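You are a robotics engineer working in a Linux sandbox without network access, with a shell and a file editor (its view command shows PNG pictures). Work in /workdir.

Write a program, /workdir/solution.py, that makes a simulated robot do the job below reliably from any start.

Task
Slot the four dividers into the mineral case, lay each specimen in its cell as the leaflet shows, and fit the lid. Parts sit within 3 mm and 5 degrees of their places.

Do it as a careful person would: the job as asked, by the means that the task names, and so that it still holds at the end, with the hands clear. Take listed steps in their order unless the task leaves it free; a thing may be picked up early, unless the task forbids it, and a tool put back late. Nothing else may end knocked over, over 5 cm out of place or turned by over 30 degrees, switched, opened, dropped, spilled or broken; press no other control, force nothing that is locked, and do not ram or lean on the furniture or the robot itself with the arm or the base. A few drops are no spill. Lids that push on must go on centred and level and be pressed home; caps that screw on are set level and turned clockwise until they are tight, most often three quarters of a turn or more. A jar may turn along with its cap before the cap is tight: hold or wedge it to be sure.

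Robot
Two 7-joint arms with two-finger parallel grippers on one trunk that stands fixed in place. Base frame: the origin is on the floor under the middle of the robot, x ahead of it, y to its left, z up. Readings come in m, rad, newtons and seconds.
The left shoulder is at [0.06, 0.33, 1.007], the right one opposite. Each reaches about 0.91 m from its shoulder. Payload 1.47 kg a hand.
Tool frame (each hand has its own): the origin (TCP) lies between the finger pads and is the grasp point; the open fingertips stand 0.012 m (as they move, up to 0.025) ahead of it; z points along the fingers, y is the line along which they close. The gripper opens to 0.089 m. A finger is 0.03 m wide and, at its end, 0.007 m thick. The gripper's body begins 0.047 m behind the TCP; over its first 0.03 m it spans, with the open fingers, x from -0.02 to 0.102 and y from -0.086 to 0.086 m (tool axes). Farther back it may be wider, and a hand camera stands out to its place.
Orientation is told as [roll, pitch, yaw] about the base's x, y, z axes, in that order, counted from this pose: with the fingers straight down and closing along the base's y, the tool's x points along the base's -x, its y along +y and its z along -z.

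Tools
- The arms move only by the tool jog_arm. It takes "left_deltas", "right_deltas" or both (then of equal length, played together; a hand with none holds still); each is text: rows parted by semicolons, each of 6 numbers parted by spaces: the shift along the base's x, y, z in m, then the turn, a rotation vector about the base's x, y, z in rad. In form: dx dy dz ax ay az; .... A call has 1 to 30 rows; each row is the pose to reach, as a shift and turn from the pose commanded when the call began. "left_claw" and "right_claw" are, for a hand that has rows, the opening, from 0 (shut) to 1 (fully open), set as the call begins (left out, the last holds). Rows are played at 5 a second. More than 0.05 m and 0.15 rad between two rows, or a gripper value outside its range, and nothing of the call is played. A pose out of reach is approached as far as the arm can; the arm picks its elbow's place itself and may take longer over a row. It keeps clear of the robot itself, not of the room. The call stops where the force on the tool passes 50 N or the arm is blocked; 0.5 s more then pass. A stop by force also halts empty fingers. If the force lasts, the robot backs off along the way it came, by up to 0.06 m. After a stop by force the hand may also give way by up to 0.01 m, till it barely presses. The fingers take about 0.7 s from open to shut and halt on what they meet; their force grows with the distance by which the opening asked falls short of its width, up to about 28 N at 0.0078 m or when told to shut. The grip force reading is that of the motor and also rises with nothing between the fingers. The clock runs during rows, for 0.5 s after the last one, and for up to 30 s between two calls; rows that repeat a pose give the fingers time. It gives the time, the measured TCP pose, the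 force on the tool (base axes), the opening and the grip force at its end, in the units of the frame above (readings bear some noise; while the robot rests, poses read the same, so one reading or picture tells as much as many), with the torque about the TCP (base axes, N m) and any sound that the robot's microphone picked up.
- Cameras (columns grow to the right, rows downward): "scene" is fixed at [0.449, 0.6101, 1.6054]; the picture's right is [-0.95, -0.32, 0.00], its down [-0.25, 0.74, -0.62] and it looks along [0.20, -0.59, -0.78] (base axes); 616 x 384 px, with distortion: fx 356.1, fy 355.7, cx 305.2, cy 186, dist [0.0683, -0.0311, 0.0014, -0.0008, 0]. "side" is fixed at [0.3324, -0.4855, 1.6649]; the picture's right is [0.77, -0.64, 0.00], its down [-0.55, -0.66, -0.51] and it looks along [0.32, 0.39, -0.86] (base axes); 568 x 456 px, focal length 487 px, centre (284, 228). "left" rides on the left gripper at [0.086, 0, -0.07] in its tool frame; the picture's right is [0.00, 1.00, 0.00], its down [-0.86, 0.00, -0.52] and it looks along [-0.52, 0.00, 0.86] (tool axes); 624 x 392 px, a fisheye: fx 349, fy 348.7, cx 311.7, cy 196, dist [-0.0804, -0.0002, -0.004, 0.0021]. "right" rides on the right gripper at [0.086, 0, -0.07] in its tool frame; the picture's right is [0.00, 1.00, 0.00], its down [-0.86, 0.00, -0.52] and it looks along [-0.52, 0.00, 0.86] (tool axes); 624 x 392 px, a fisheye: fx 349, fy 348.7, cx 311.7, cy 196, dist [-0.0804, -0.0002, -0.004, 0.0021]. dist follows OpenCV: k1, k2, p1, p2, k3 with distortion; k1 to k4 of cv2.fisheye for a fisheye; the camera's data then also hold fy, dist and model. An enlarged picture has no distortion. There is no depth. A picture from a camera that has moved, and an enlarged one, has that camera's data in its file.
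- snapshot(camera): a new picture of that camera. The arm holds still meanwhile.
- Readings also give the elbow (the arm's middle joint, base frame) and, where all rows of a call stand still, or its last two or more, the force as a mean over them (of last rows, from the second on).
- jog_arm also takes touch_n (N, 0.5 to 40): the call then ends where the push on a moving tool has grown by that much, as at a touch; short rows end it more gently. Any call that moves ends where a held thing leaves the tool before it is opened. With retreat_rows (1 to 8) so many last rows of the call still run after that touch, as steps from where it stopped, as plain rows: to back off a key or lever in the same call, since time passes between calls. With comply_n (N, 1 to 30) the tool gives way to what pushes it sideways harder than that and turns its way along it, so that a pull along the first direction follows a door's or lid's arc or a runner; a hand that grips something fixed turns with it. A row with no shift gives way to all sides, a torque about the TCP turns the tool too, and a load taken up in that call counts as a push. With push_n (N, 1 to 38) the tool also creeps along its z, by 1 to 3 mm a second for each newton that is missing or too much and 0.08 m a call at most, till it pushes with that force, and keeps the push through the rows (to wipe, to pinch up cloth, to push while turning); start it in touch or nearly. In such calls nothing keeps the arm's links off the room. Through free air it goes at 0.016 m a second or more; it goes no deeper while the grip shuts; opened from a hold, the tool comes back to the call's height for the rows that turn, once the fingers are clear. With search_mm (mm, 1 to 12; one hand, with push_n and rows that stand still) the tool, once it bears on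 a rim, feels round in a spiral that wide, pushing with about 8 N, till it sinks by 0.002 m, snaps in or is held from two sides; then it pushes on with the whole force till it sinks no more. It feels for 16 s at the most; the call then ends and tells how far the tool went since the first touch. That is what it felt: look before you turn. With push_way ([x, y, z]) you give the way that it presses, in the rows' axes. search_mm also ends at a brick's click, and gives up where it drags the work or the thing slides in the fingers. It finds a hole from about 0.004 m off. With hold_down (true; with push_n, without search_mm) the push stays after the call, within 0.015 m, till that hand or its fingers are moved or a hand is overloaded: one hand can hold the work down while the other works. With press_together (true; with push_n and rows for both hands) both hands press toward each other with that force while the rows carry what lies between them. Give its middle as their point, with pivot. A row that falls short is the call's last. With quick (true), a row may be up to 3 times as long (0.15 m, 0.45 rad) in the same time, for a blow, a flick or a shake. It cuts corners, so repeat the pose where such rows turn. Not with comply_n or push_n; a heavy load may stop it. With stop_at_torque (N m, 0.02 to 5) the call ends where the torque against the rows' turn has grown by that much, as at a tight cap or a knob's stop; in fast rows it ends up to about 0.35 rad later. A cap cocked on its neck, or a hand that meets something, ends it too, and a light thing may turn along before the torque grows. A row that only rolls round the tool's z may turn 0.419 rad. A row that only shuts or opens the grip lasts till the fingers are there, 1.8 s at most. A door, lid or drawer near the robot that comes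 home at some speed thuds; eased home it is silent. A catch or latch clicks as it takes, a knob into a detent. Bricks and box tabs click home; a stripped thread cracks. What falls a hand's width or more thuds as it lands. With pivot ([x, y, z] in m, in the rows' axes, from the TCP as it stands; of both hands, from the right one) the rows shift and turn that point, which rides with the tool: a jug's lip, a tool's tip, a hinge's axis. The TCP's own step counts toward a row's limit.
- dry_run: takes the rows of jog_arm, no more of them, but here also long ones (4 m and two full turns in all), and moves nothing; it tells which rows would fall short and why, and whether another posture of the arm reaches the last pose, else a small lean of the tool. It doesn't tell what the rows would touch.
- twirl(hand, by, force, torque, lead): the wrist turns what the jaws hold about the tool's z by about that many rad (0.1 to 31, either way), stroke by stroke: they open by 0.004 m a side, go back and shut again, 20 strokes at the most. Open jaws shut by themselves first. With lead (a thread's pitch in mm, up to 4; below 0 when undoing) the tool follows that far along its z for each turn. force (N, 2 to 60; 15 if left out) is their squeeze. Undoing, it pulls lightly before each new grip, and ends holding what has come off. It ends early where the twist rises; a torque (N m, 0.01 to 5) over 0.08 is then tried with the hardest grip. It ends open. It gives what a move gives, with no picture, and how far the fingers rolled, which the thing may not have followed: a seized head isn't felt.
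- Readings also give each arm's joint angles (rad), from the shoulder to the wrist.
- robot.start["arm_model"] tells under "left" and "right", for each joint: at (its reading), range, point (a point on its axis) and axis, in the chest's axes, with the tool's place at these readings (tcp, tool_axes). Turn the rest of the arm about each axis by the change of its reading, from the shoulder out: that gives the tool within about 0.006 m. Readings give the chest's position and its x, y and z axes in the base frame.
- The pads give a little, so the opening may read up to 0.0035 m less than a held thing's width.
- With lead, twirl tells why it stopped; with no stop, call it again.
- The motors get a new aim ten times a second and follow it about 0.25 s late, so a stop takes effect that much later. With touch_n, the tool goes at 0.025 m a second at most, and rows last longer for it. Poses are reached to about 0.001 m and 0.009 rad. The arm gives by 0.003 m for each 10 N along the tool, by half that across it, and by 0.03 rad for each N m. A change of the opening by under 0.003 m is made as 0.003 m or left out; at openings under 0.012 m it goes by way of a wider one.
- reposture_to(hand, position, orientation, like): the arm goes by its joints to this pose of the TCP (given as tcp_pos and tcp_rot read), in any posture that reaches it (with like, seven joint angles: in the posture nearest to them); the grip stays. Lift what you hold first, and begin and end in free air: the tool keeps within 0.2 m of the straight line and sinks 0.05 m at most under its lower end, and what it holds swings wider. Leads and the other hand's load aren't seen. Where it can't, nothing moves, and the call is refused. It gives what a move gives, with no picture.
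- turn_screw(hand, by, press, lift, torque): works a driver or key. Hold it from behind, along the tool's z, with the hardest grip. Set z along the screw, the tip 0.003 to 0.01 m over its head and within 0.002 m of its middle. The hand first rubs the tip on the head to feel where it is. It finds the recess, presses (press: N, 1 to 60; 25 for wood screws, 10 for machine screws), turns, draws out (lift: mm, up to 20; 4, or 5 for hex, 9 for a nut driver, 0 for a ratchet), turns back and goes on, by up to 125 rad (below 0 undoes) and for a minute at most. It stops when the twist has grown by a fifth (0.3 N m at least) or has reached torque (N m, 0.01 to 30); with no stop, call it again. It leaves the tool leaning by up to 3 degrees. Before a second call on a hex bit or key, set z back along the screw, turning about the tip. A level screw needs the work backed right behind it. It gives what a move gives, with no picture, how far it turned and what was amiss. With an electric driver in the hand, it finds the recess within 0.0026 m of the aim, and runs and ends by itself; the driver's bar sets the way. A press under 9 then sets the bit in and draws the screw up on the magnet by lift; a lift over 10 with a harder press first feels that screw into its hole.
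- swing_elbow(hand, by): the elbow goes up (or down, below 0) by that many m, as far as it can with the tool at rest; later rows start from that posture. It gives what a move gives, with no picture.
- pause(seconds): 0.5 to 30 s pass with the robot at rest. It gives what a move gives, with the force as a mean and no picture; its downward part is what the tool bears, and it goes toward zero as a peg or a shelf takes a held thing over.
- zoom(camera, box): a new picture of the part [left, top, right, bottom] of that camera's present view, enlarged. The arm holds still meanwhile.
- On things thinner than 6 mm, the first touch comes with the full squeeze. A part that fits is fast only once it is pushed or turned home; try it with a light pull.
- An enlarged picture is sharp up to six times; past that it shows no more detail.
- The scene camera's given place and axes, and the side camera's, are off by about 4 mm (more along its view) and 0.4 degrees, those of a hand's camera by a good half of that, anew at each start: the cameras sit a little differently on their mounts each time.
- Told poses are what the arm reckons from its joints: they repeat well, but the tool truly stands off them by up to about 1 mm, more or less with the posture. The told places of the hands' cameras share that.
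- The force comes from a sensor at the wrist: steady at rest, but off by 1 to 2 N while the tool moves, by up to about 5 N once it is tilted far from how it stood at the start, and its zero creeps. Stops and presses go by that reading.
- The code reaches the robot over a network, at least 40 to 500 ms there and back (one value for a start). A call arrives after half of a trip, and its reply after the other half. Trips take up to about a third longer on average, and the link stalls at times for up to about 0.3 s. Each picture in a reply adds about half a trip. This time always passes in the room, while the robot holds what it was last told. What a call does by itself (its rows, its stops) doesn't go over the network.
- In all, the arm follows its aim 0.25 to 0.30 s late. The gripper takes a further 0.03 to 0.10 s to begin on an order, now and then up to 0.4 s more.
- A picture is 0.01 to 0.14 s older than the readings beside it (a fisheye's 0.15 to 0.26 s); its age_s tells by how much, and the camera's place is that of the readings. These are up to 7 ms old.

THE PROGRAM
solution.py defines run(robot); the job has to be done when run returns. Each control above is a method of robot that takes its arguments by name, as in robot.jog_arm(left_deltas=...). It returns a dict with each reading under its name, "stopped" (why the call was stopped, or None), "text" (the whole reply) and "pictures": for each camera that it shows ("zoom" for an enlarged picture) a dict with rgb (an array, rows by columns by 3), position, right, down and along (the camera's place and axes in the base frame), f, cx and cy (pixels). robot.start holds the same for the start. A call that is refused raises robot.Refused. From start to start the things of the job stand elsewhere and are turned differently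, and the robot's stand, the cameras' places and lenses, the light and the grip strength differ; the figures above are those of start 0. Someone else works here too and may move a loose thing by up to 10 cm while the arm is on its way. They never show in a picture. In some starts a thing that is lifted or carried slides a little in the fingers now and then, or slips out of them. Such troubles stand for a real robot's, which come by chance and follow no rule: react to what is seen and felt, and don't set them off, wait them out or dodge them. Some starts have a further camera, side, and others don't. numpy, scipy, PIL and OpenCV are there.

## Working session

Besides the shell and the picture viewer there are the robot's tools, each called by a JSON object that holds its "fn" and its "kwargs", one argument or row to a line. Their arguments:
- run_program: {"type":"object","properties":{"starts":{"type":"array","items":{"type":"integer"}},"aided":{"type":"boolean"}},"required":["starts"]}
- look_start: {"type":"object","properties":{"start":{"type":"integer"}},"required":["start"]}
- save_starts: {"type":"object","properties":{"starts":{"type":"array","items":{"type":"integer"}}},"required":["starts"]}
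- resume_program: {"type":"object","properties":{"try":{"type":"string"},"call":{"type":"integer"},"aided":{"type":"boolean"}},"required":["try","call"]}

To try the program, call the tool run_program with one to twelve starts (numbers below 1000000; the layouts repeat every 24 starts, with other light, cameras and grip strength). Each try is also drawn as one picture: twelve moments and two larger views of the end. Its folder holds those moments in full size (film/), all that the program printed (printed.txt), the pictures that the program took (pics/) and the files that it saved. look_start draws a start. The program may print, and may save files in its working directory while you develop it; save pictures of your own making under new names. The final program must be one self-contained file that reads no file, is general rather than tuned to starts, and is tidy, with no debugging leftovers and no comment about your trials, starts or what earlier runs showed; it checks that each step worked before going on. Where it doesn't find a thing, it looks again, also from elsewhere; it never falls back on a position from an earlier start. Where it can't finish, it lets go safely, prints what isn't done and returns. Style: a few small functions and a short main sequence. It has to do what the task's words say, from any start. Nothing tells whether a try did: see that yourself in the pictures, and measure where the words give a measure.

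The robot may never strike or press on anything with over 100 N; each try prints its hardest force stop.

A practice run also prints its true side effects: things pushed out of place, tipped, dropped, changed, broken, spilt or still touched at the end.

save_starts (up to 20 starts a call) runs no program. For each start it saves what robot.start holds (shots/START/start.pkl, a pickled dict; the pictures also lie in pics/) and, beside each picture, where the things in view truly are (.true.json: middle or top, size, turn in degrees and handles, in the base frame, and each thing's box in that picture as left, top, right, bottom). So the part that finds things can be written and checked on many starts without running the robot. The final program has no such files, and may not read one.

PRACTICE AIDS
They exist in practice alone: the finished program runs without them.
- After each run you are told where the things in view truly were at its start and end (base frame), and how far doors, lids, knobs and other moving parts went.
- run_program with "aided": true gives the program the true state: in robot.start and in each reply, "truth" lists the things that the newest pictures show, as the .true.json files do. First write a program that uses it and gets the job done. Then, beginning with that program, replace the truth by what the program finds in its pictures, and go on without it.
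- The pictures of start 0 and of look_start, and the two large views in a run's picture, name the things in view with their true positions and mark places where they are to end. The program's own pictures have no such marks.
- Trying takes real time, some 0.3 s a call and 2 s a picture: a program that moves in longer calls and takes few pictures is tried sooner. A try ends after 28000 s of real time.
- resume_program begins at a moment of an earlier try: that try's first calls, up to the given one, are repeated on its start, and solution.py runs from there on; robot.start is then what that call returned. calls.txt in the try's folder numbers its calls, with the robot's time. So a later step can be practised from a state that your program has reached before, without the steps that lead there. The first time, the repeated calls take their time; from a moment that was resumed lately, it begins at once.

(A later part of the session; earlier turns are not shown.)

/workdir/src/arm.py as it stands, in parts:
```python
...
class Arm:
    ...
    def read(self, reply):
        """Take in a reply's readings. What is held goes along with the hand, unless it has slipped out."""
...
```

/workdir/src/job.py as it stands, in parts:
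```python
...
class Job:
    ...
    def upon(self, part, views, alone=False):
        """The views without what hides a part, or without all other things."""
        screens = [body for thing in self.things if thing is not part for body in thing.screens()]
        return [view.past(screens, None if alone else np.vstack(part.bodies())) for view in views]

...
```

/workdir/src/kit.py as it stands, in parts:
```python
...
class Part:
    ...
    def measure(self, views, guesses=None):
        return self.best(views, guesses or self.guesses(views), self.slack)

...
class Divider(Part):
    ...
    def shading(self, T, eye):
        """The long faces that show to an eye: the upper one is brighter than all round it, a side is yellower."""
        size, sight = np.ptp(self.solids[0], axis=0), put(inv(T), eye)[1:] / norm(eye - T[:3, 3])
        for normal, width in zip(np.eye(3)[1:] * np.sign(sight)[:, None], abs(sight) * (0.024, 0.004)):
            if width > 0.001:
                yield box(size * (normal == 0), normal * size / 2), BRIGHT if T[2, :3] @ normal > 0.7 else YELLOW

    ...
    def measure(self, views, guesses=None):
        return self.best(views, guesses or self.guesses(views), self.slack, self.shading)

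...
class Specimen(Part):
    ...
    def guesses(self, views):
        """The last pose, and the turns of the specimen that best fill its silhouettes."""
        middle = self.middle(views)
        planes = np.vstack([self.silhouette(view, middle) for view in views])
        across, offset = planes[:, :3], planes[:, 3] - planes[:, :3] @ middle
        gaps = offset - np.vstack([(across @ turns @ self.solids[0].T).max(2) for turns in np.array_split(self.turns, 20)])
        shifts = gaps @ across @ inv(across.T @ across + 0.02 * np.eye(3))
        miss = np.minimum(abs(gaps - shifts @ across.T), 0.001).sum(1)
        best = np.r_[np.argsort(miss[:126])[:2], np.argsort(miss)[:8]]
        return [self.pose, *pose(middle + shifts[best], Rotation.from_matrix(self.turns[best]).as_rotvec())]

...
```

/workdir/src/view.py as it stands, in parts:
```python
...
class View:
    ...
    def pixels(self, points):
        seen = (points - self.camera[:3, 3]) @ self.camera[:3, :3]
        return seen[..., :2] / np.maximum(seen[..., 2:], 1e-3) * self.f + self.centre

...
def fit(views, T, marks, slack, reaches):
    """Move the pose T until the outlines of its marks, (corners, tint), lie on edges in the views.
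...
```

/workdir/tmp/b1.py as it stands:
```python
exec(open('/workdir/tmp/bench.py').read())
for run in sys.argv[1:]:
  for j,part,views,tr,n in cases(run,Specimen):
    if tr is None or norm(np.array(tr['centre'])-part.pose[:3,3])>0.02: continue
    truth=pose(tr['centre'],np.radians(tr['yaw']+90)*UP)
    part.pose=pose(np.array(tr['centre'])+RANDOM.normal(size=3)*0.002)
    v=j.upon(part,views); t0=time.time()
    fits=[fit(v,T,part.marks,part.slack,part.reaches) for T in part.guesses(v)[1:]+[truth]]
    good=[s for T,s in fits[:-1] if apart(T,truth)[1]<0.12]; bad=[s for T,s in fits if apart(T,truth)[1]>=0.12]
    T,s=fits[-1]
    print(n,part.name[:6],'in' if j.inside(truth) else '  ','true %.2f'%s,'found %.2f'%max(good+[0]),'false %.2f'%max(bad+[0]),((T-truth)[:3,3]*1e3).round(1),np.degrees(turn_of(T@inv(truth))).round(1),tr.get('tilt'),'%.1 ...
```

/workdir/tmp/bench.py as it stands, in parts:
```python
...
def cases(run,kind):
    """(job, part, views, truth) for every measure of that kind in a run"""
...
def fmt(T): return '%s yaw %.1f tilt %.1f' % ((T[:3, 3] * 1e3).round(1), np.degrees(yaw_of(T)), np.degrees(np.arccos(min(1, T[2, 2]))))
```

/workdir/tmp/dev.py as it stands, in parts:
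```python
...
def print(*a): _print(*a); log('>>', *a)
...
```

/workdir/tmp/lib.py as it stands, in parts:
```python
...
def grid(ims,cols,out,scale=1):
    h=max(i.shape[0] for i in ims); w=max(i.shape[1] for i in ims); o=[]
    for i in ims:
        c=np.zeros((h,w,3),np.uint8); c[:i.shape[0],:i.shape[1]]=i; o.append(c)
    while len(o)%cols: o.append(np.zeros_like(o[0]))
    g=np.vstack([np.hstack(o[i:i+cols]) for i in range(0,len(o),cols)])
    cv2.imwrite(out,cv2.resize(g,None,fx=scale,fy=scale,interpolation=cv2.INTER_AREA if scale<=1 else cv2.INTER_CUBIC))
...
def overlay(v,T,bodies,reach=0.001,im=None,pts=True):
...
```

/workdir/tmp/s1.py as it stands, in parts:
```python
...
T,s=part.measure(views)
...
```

View /workdir/tmp/v1.png

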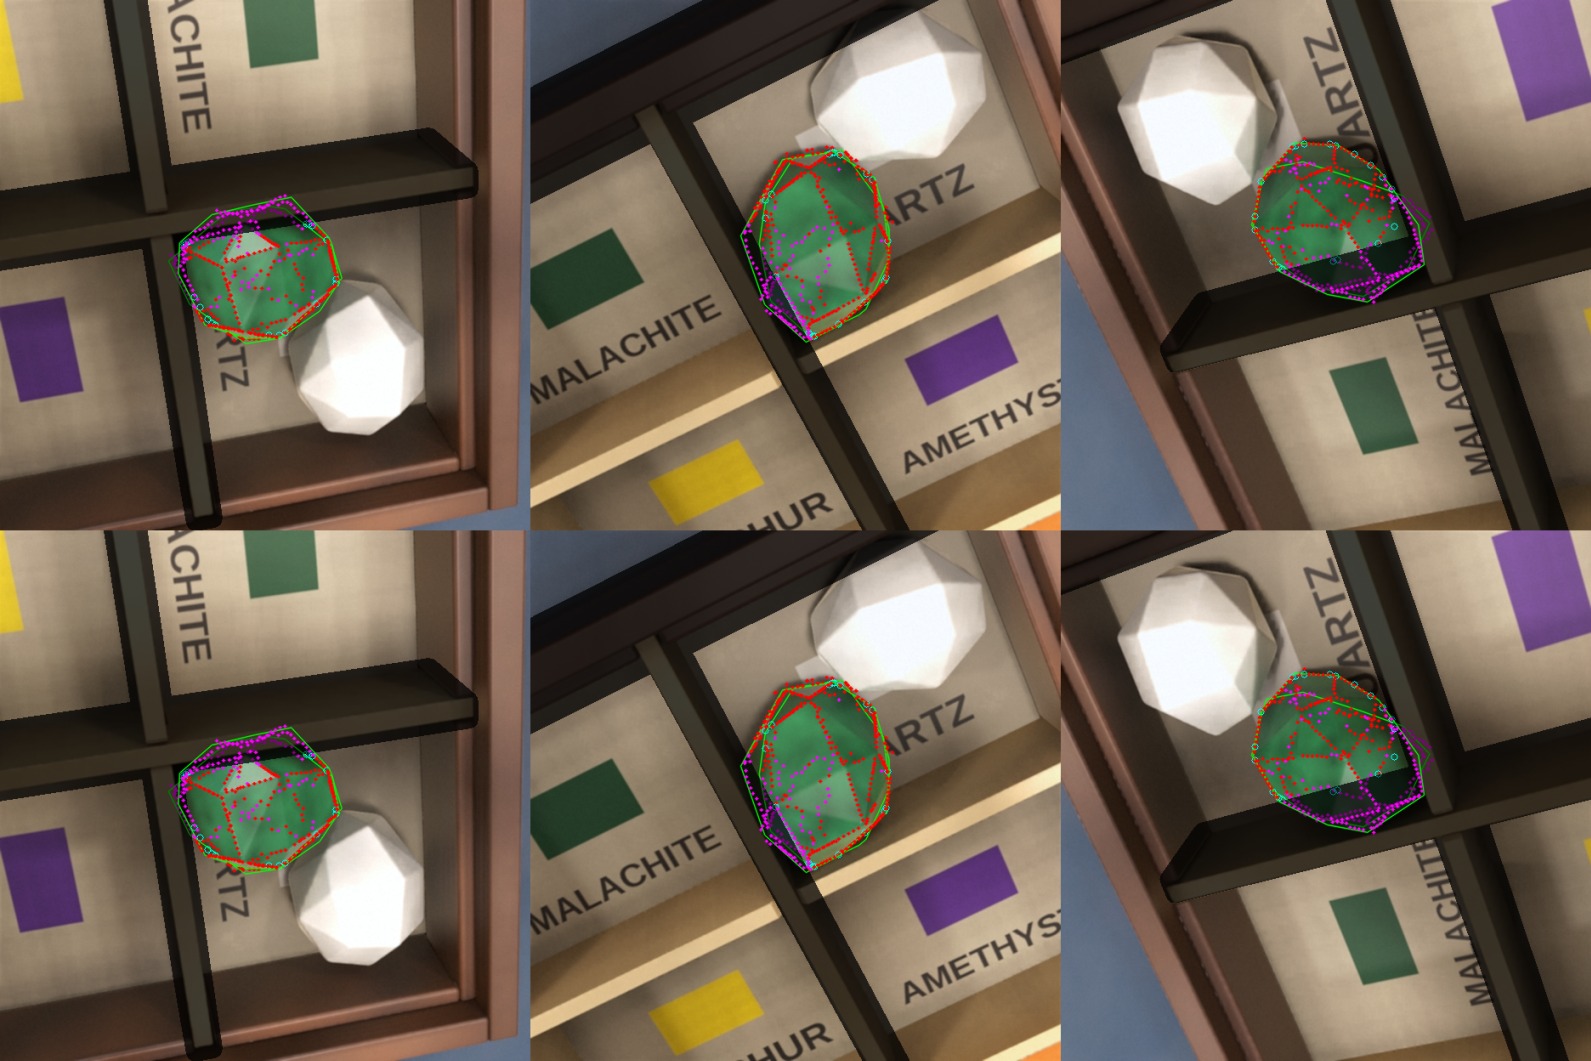

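```bash
cd /workdir && cat > tmp/sub.py <<'EOF'
def sub(f,*pairs):
    f='/workdir/'+f; s=open(f).read()
    for a,b in zip(pairs[::2],pairs[1::2]):
        assert s.count(a)==1,(f,a,s.count(a)); s=s.replace(a,b)
    open(f,'w').write(s)
def between(f,a,b,new):
    f='/workdir/'+f; s=open(f).read(); assert s.count(a)==1,(a,s.count(a)); i=s.index(a); k=s.index(b,i) if b else len(s)
    open(f,'w').write(s[:i]+new+s[k:])
EOF
python3 - <<'EOF'
exec(open('/workdir/tmp/sub.py').read())
sub('src/kit.py','''        shifts = gaps @ across @ inv(across.T @ across + 0.02 * np.eye(3))
        miss = np.minimum(abs(gaps - shifts @ across.T), 0.001).sum(1)
        best = np.r_[np.argsort(miss[:126])[:2], np.argsort(miss)[:8]]
''','''        shifts, squares = np.zeros((len(gaps), 3)), (across[:, :, None] * across[:, None]).reshape(-1, 9)
        for spread in (0.003, 0.0015, 0.001, 0.0005):
            weights = 1 / (1 + ((gaps - shifts @ across.T) / spread) ** 2)
            shifts = np.linalg.solve((weights @ squares).reshape(-1, 3, 3) + 0.02 * np.eye(3), (weights * gaps @ across)[..., None])[..., 0]
        best = np.r_[np.argsort(-weights[:126].sum(1))[:2], np.argsort(-weights.sum(1))[:15]]
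''')
EOF
python3 tmp/s1.py | head -19; python3 tmp/b1.py 017_start2 017_start6 015_start0 | awk '{print}' | cut -c1-110
```

```text
[725.    6.3 779.2] yaw 61.9 tilt 51.6 -> [724.4   5.5 778.6] yaw 62.1 tilt 50.2 0.26
[722.6   2.1 769. ] yaw -136.5 tilt 0.0 -> [722.3   1.9 769.8] yaw -136.0 tilt 2.3 0.29
[722.5   1.8 768.6] yaw -130.8 tilt 0.0 -> [722.3   1.7 769.7] yaw -132.1 tilt 2.5 0.28
[724.6   2.4 772.2] yaw 65.4 tilt 47.5 -> [724.8   1.9 772.6] yaw 66.0 tilt 47.2 0.77
[724.4   0.5 772.8] yaw 31.5 tilt 43.8 -> [724.7   0.1 772.4] yaw 33.2 tilt 45.5 0.34
[725.2   2.3 772.3] yaw 62.9 tilt 54.0 -> [724.8   1.9 772.6] yaw 65.9 tilt 47.3 0.78
[725.4   1.7 771.8] yaw 69.8 tilt 53.7 -> [724.8   1.9 772.6] yaw 66.0 tilt 47.2 0.78
[724.4   0.4 772.7] yaw 33.6 tilt 44.2 -> [724.7   0.2 772.4] yaw 33.2 tilt 45.0 0.35
[722.4   0.6 769.9] yaw -132.3 tilt 33.5 -> [722.6  -0.  769.8] yaw -129.6 tilt 37.4 0.28
[723.4   1.7 770.2] yaw -142.5 tilt 15.5 -> [723.6   1.8 771.4] yaw -145.6 tilt 15.3 0.27
[723.9   0.8 771.6] yaw -152.4 tilt 36.8 -> [723.8   0.5 771.8] yaw -152.1 tilt 37.2 0.32
[724.9   2.6 772.5] yaw 60.3 tilt 52.6 -> [724.8   1.9 772.6] yaw 66.0 tilt 47.2 0.77
[723.6   1.7 771.2] yaw -149.2 tilt 21.8 -> [723.7   1.2 771.4] yaw -149.2 tilt 22.1 0.33
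[723.8   2.4 770.9] yaw 158.4 tilt 137.2 -> [724.1   1.4 771.1] yaw 160.1 tilt 136.2 0.32
[724.8   2.6 772.1] yaw 64.1 tilt 51.7 -> [724.8   1.9 772.6] yaw 66.0 tilt 47.2 0.77
[724.7   1.1 772.5] yaw -160.9 tilt 36.5 -> [724.9   0.5 772.3] yaw -160.1 tilt 38.1 0.32
[724.2   2.9 772.9] yaw 58.1 tilt 44.5 -> [724.8   1.9 772.6] yaw 66.0 tilt 47.1 0.78
[723.7   2.3 771.2] yaw 163.1 tilt 132.9 -> [724.1   1.4 771.3] yaw 162.6 tilt 131.0 0.35
best near truth [724.8   1.9 772.6] yaw 66.0 tilt 47.2 0.785377358490566
98 quartz    true 0.60 found 0.60 false 0.00 [-1.2  0.4  0.2] [0.3 0.2 0.1] 0 1.1s
105 quartz in true 0.63 found 0.64 false 0.00 [-0.2  0.5  0.2] [-0.1  0.2 -0.1] 0 1.0s
110 malach    true 0.78 found 0.79 false 0.00 [-1.   0.7  0.5] [ 0.2 -0.1 -0. ] 0 1.2s
114 malach    true 0.78 found 0.78 false 0.00 [-0.5  0.5  0.2] [-0.1 -0.1  0.3] 0 1.1s
118 malach    true 0.81 found 0.81 false 0.00 [-0.2  0.3  0.2] [-0.  -0.1 -0.3] 0 1.2s
122 malach    true 0.75 found 0.76 false 0.00 [-0.3  0.1  0.3] [ 0.2  0.5 -0.2] 0 1.0s
126 malach    true 0.78 found 0.78 false 0.33 [-0.7  0.7  0.5] [-0.  -0.4 -0.6] 0 1.1s
130 malach    true 0.78 found 0.78 false 0.00 [-0.4  0.3  0.4] [-0.3 -0.3 -0.3] 0 1.1s
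137 malach in true 0.76 found 0.76 false 0.42 [-0.4 -0.1 -0.6] [-0.5 -0.2 -0.3] 0 1.2s
142 jasper    true 0.74 found 0.22 false 0.74 [0.  1.  0.2] [25.6  0.3  0.8] 26 0.8s
146 jasper    true 0.77 found 0.77 false 0.00 [-1.2  0.8  0.4] [-0.5 -0.5 -0.1] 0 0.9s
153 jasper in true 0.79 found 0.80 false 0.36 [-0.8 -0.  -0.9] [-0.1 -0.2 -0.4] 0 0.9s
158 amethy    true 0.72 found 0.73 false 0.00 [-0.4  0.3  0.2] [ 0.1 -0.4 -0.2] 0 0.8s
165 amethy in true 0.75 found 0.76 false 0.35 [-0.8 -0.4  0.3] [ 0.2 -0.6 -0.4] 0 0.8s
170 sulphu    true 0.75 found 0.22 false 0.75 [-0.8  1.   1.2] [27.6  1.  -3.1] 28 0.9s
174 sulphu    true 0.79 found 0.79 false 0.25 [-0.7  0.7  0.8] [-0.1  0.2 -0.5] 0 0.8s
199 sulphu in true 0.81 found 0.81 false 0.00 [-1.1 -0.2 -0.9] [ 0.2  0.1 -0.8] 0 0.8s
204 sodali    true 0.79 found 0.79 false 0.00 [-0.9  1.1 -0.3] [-0.5  0.2  0. ] 0 0.9s
208 sodali    true 0.75 found 0.75 false 0.24 [-0.4  0.6 -0.3] [-0.  -1.  -0.1] 0 0.8s
215 sodali in true 0.84 found 0.85 false 0.27 [-1.8 -1.  -2.9] [-0.3 -0.8 -0.3] 0 0.8s
221 sodali    true 0.75 found 0.76 false 0.24 [-0.8  0.4 -0.4] [ 0.1 -0.7 -0.5] 0 0.8s
228 sodali in true 0.85 found 0.85 false 0.26 [-1.5 -0.5 -2.2] [-0.5 -0.5  0.1] 0 0.7s
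234 sodali    true 0.75 found 0.75 false 0.00 [-0.5  0.6 -0.1] [-0.1 -0.7 -0.6] 0 0.9s
241 sodali in true 0.84 found 0.84 false 0.26 [-1.3  0.1 -1.9] [-0.4 -0.6 -0.7] 0 0.8s
246 calcit    true 0.69 found 0.70 false 0.29 [-0.  -0.   0.1] [-0.3  0.1  0.7] 0 0.8s
253 calcit in true 0.73 found 0.73 false 0.00 [-0.5  1.   0.1] [ 0.1 -0.1  0.5] 0 0.7s
258 obsidi    true 0.81 found 0.81 false 0.31 [0.  0.2 0.1] [0.1 0.3 0.1] 0 0.8s
265 obsidi in true 0.70 found 0.71 false 0.28 [-0.2  0.7  0.2] [ 0.5  0.3 -0.2] 0 0.8s
270 rhodon    true 0.74 found 0.74 false 0.31 [-0.1  0.6  0.1] [0.1 0.1 0.3] 0 0.8s
276 rhodon    true 0.76 found 0.76 false 0.00 [-0.5  0.1  0.2] [-0.1 -0.2  0.2] 0 0.8s
283 rhodon    true 0.76 found 0.77 false 0.00 [-0.8  0.6 -0. ] [-0.4  0.2  0.2] 0 0.8s
290 rhodon in true 0.76 found 0.77 false 0.00 [-0.6  0.4  0.1] [-0.   0.1  0.5] 0 0.8s
65 quartz    true 0.73 found 0.00 false 0.73 [ 0.1 -0.7 -0.2] [21.  -1.8 -2.2] 22 0.8s
69 quartz    true 0.73 found 0.74 false 0.00 [ 0.2 -0.5 -0.3] [ 0.   0.1 -0.5] 0 0.8s
76 quartz in true 0.71 found 0.72 false 0.00 [0.1 0.2 0.1] [ 0.2  0.6 -0.6] 0 0.8s
81 malach    true 0.24 found 0.00 false 0.80 [0.5 0.  1.5] [ 0.2  0.5 -0.8] 85 1.2s
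90 malach    true 0.24 found 0.00 false 0.80 [0.3 0.3 1.6] [-0.7  1.3 -0.4] 85 1.0s
94 malach    true 0.22 found 0.00 false 0.76 [-0.2  0.4  1.6] [-2.2 -1.2 -0.9] 85 1.3s
98 malach    true 0.24 found 0.00 false 0.80 [-0.   0.3  0.9] [2.2 5.8 2.1] 85 1.1s
102 malach    true 0.22 found 0.00 false 0.77 [0.4 0.2 1.6] [ 0.  -1.5  1. ] 85 1.2s
106 malach    true 0.80 found 0.81 false 0.00 [-0.5 -0.9  0.2] [-0.1 -0.2  0.1] 0 1.2s
110 malach    true 0.79 found 0.79 false 0.33 [ 0.2 -0.2  0.2] [ 0.1 -0.2 -0. ] 0 1.3s
117 malach in true 0.78 found 0.78 false 0.00 [-0.1 -0.4  0.1] [-0.  -0.  -0.7] 0 1.1s
122 jasper    true 0.75 found 0.75 false 0.00 [-0.1 -0.7 -0. ] [-0.2  0.2 -0.1] 0 1.0s
126 jasper    true 0.82 found 0.83 false 0.45 [-0.4 -0.1  0. ] [-0.5 -0.4  0. ] 0 1.0s
133 jasper in true 0.83 found 0.83 false 0.32 [-0.6  0.3 -0.2] [-0.4 -0.2 -0.1] 0 0.9s
138 amethy    true 0.74 found 0.75 false 0.00 [-0.2 -1.1 -0.2] [-0.1 -0.5 -0.4] 0 0.9s
145 amethy in true 0.71 found 0.71 false 0.36 [ 0.1 -1.5 -0.3] [ 0.3 -0.4  0.2] 0 0.9s
150 sulphu    true 0.79 found 0.79 false 0.00 [0.  0.2 0.2] [ 0.3  0.2 -0.4] 0 0.9s
157 sulphu in true 0.83 found 0.83 false 0.00 [ 0.1 -0.3 -0. ] [ 0.2 -0.1 -0.4] 0 0.9s
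162 sodali    true 0.81 found 0.81 false 0.00 [ 0.3 -0.3 -0.2] [ 0.4  0.2 -0.5] 0 0.9s
166 sodali    true 0.74 found 0.74 false 0.00 [-0.7 -0.8 -0.4] [ 0.  -1.2  0.2] 0 0.9s
173 sodali in true 0.82 found 0.83 false 0.43 [ 0.2  0.4 -0.5] [-0.5 -0.6 -0.3] 0 1.4s
178 calcit    true 0.77 found 0.77 false 0.00 [ 0.1 -0.2 -0.2] [-0.4  0.   0.8] 0 0.9s
185 calcit in true 0.77 found 0.77 false 0.00 [-0.1 -0.  -0.2] [-0.1 -0.1 -0.2] 0 0.9s
190 obsidi    true 0.81 found 0.81 false 0.33 [ 0.6 -1.1 -0.2] [-0.2 -0.1  0. ] 0 0.9s
197 obsidi in true 0.70 found 0.72 false 0.36 [ 0.5 -0.8  0.5] [ 0.7  0.2 -0.2] 0 0.9s
202 rhodon    true 0.75 found 0.75 false 0.23 [-0.3  0.2 -0.3] [ 0.  -0.  -0.1] 0 1.1s
209 rhodon in true 0.77 found 0.79 false 0.00 [ 0.5 -0.1  0. ] [ 0.3  0.1 -0.4] 0 1.1s
68 quartz    true 0.58 found 0.58 false 0.00 [ 0.1  0.1 -0.3] [ 0.3  0.  -0.3] 0 1.0s
75 quartz in true 0.73 found 0.73 false 0.00 [0.4 0.  0. ] [ 0.3  0.5 -0.1] 0 1.2s
80 malach    true 0.77 found 0.78 false 0.00 [ 0.2 -0.3  0.2] [-0.3 -0.1 -0.6] 0 1.5s
87 malach in true 0.77 found 0.78 false 0.00 [ 0.2 -0.5 -0.4] [ 0.2 -0.  -0.9] 0 1.4s
92 jasper    true 0.75 found 0.76 false 0.00 [ 0.1 -0.7 -0.1] [-0.1  0.4  0.1] 0 1.1s
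96 jasper    true 0.80 found 0.80 false 0.00 [-0.5  0.7  0.1] [-0.6 -0.6  0. ] 0 1.2s
103 jasper in true 0.74 found 0.74 false 0.36 [-0.1  0.1  0.3] [-0.3 -0.3 -0.9] 0 1.2s
108 amethy    true 0.69 found 0.70 false 0.31 [ 0.8  0.5 -0.1] [-0.1 -0.2  0.3] 0 1.0s
112 amethy    true 0.69 found 0.70 false 0.00 [ 0.1 -0.2 -0. ] [-0.  -0.4 -0.7] 0 0.9s
119 amethy in true 0.73 found 0.74 false 0.00 [ 0.5 -0.3  0.3] [ 0.2 -1.1 -0.1] 0 0.9s
124 sulphu    true 0.78 found 0.78 false 0.26 [-0.2  0.6  0.3] [ 0.1  0.2 -0.5] 0 1.0s
131 sulphu in true 0.81 found 0.82 false 0.00 [0.2 0.5 0. ] [-0.1  0.  -0.3] 0 0.9s
136 sodali    true 0.75 found 0.75 false 0.31 [ 0.  -0.8 -0.5] [ 0.5 -0.3 -0.2] 0 0.8s
143 sodali in true 0.84 found 0.85 false 0.33 [-0.5 -0.4 -0.6] [-0.6 -0.7 -1. ] 0 0.8s
148 calcit    true 0.75 found 0.76 false 0.00 [-0.2  0.7 -0.1] [-0.2 -0.3  0.1] 0 0.8s
155 calcit in true 0.73 found 0.74 false 0.00 [ 0.3 -0.4  0.2] [ 0.1 -0.   0.3] 0 0.7s
160 obsidi    true 0.76 found 0.76 false 0.35 [ 0.2 -0.2  0.3] [0.7 0.4 0.3] 0 0.9s
167 obsidi in true 0.71 found 0.72 false 0.36 [-0.  -0.6  0.3] [ 0.7 -0.3  0.2] 0 0.9s
173 obsidi    true 0.75 found 0.75 false 0.34 [-0.1  0.3  0.1] [0.6 0.5 0.2] 0 0.9s
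180 obsidi in true 0.66 found 0.66 false 0.33 [ 0.5 -0.1  0.2] [0.7 0.7 0.4] 0 1.0s
```

```bash
cd /workdir && cat > tmp/d1.py <<'EOF'
exec(open('/workdir/tmp/bench.py').read())
ims=[]
for j,part,views,tr,n in cases('017_start4',Divider):
    if n not in (33,50): continue
    v=j.upon(part,views,True); part.pose,s=part.measure(v); v=j.upon(part,views); T,s=part.measure(v,[part.pose]); print(n,fmt(T),s,tr['centre'],tr['tilt'],'plain',fit(v,T,part.marks,part.slack,part.reaches[2:])[1])
    for w in v:
        m=list(part.shading(T,w.camera[:3,3])); im=overlay(w,T,m); c=w.pixels(T[:3,3]).astype(int).clip(200,424)
        ims.append(cv2.resize(im[c[1]-200:c[1]+200,c[0]-200:c[0]+200],None,fx=1.3,fy=1.3))
grid(ims,3,'/workdir/tmp/v1.png',1)
EOF
python3 tmp/d1.py; cat tmp/b7.py
```

```text
33 [576.3 325.  756.2] yaw -84.7 tilt 111.1 0.7125984251968503 [0.577, 0.325, 0.756] 111 plain 0.842741935483871
50 [568.4 324.  750.3] yaw -89.8 tilt 89.6 0.5245398773006135 [0.569, 0.324, 0.75] 90 plain 0.6691449814126395
exec(open('/workdir/tmp/b5.py').read().split("if __name__")[0].replace('def sample','def xsample'))
for run in sys.argv[1:]:
    for j,part,views,tr,n in cases(run,Divider):
        if run=='014_start3' and n not in (31,43,126,143): continue
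        if n==126: tr=dict(centre=[0.69,-0.09,0.774],yaw=-95,tilt=89)
        truth=pose(tr['centre'],np.radians(tr['yaw']+180)*UP); part.pose=truth
        if run=='014_start3':
            j.things=[j.case,j.lid,part]
            if n==143: j.things.append(j.dividers[0]); j.dividers[0].pose=prev
        truth,ts=truth_of(tr,part,j.upon(part,views),j); prev=truth
        screens=[b for t in j.things if t is not part for b in t.screens()]
        out=[]
        for rep in range(3):
            part.pose=nudge(pose([*tr['centre'][:2],0.81],np.radians(tr['yaw']+180)*UP),RANDOM.uniform(-1,1,3)*(0.045,0.045,0),RANDOM.uniform(-.3,.3)*UP)
            v=[x.past(screens) for x in views]; t0=time.time()
            fits=[fit(v,T,part.marks,part.slack,part.reaches) for T in part.guesses(v)]
            e=lambda T: norm((inv(truth)@T)[1:3,3])+0.02*np.sqrt(max(0,1-(inv(truth)@T)[2,2]**2))
            good=[s for T,s in fits if e(T)<0.002]; bad=[s for T,s in fits if e(T)>=0.002]
            out.append('[%d good %.2f bad %.2f]'%(len(good),max(good+[0]),max(bad+[0])))
        print(run,n,part.name[:6],'true s%.2f'%ts,*out,'%.1fs'%(time.time()-t0),flush=True)
```

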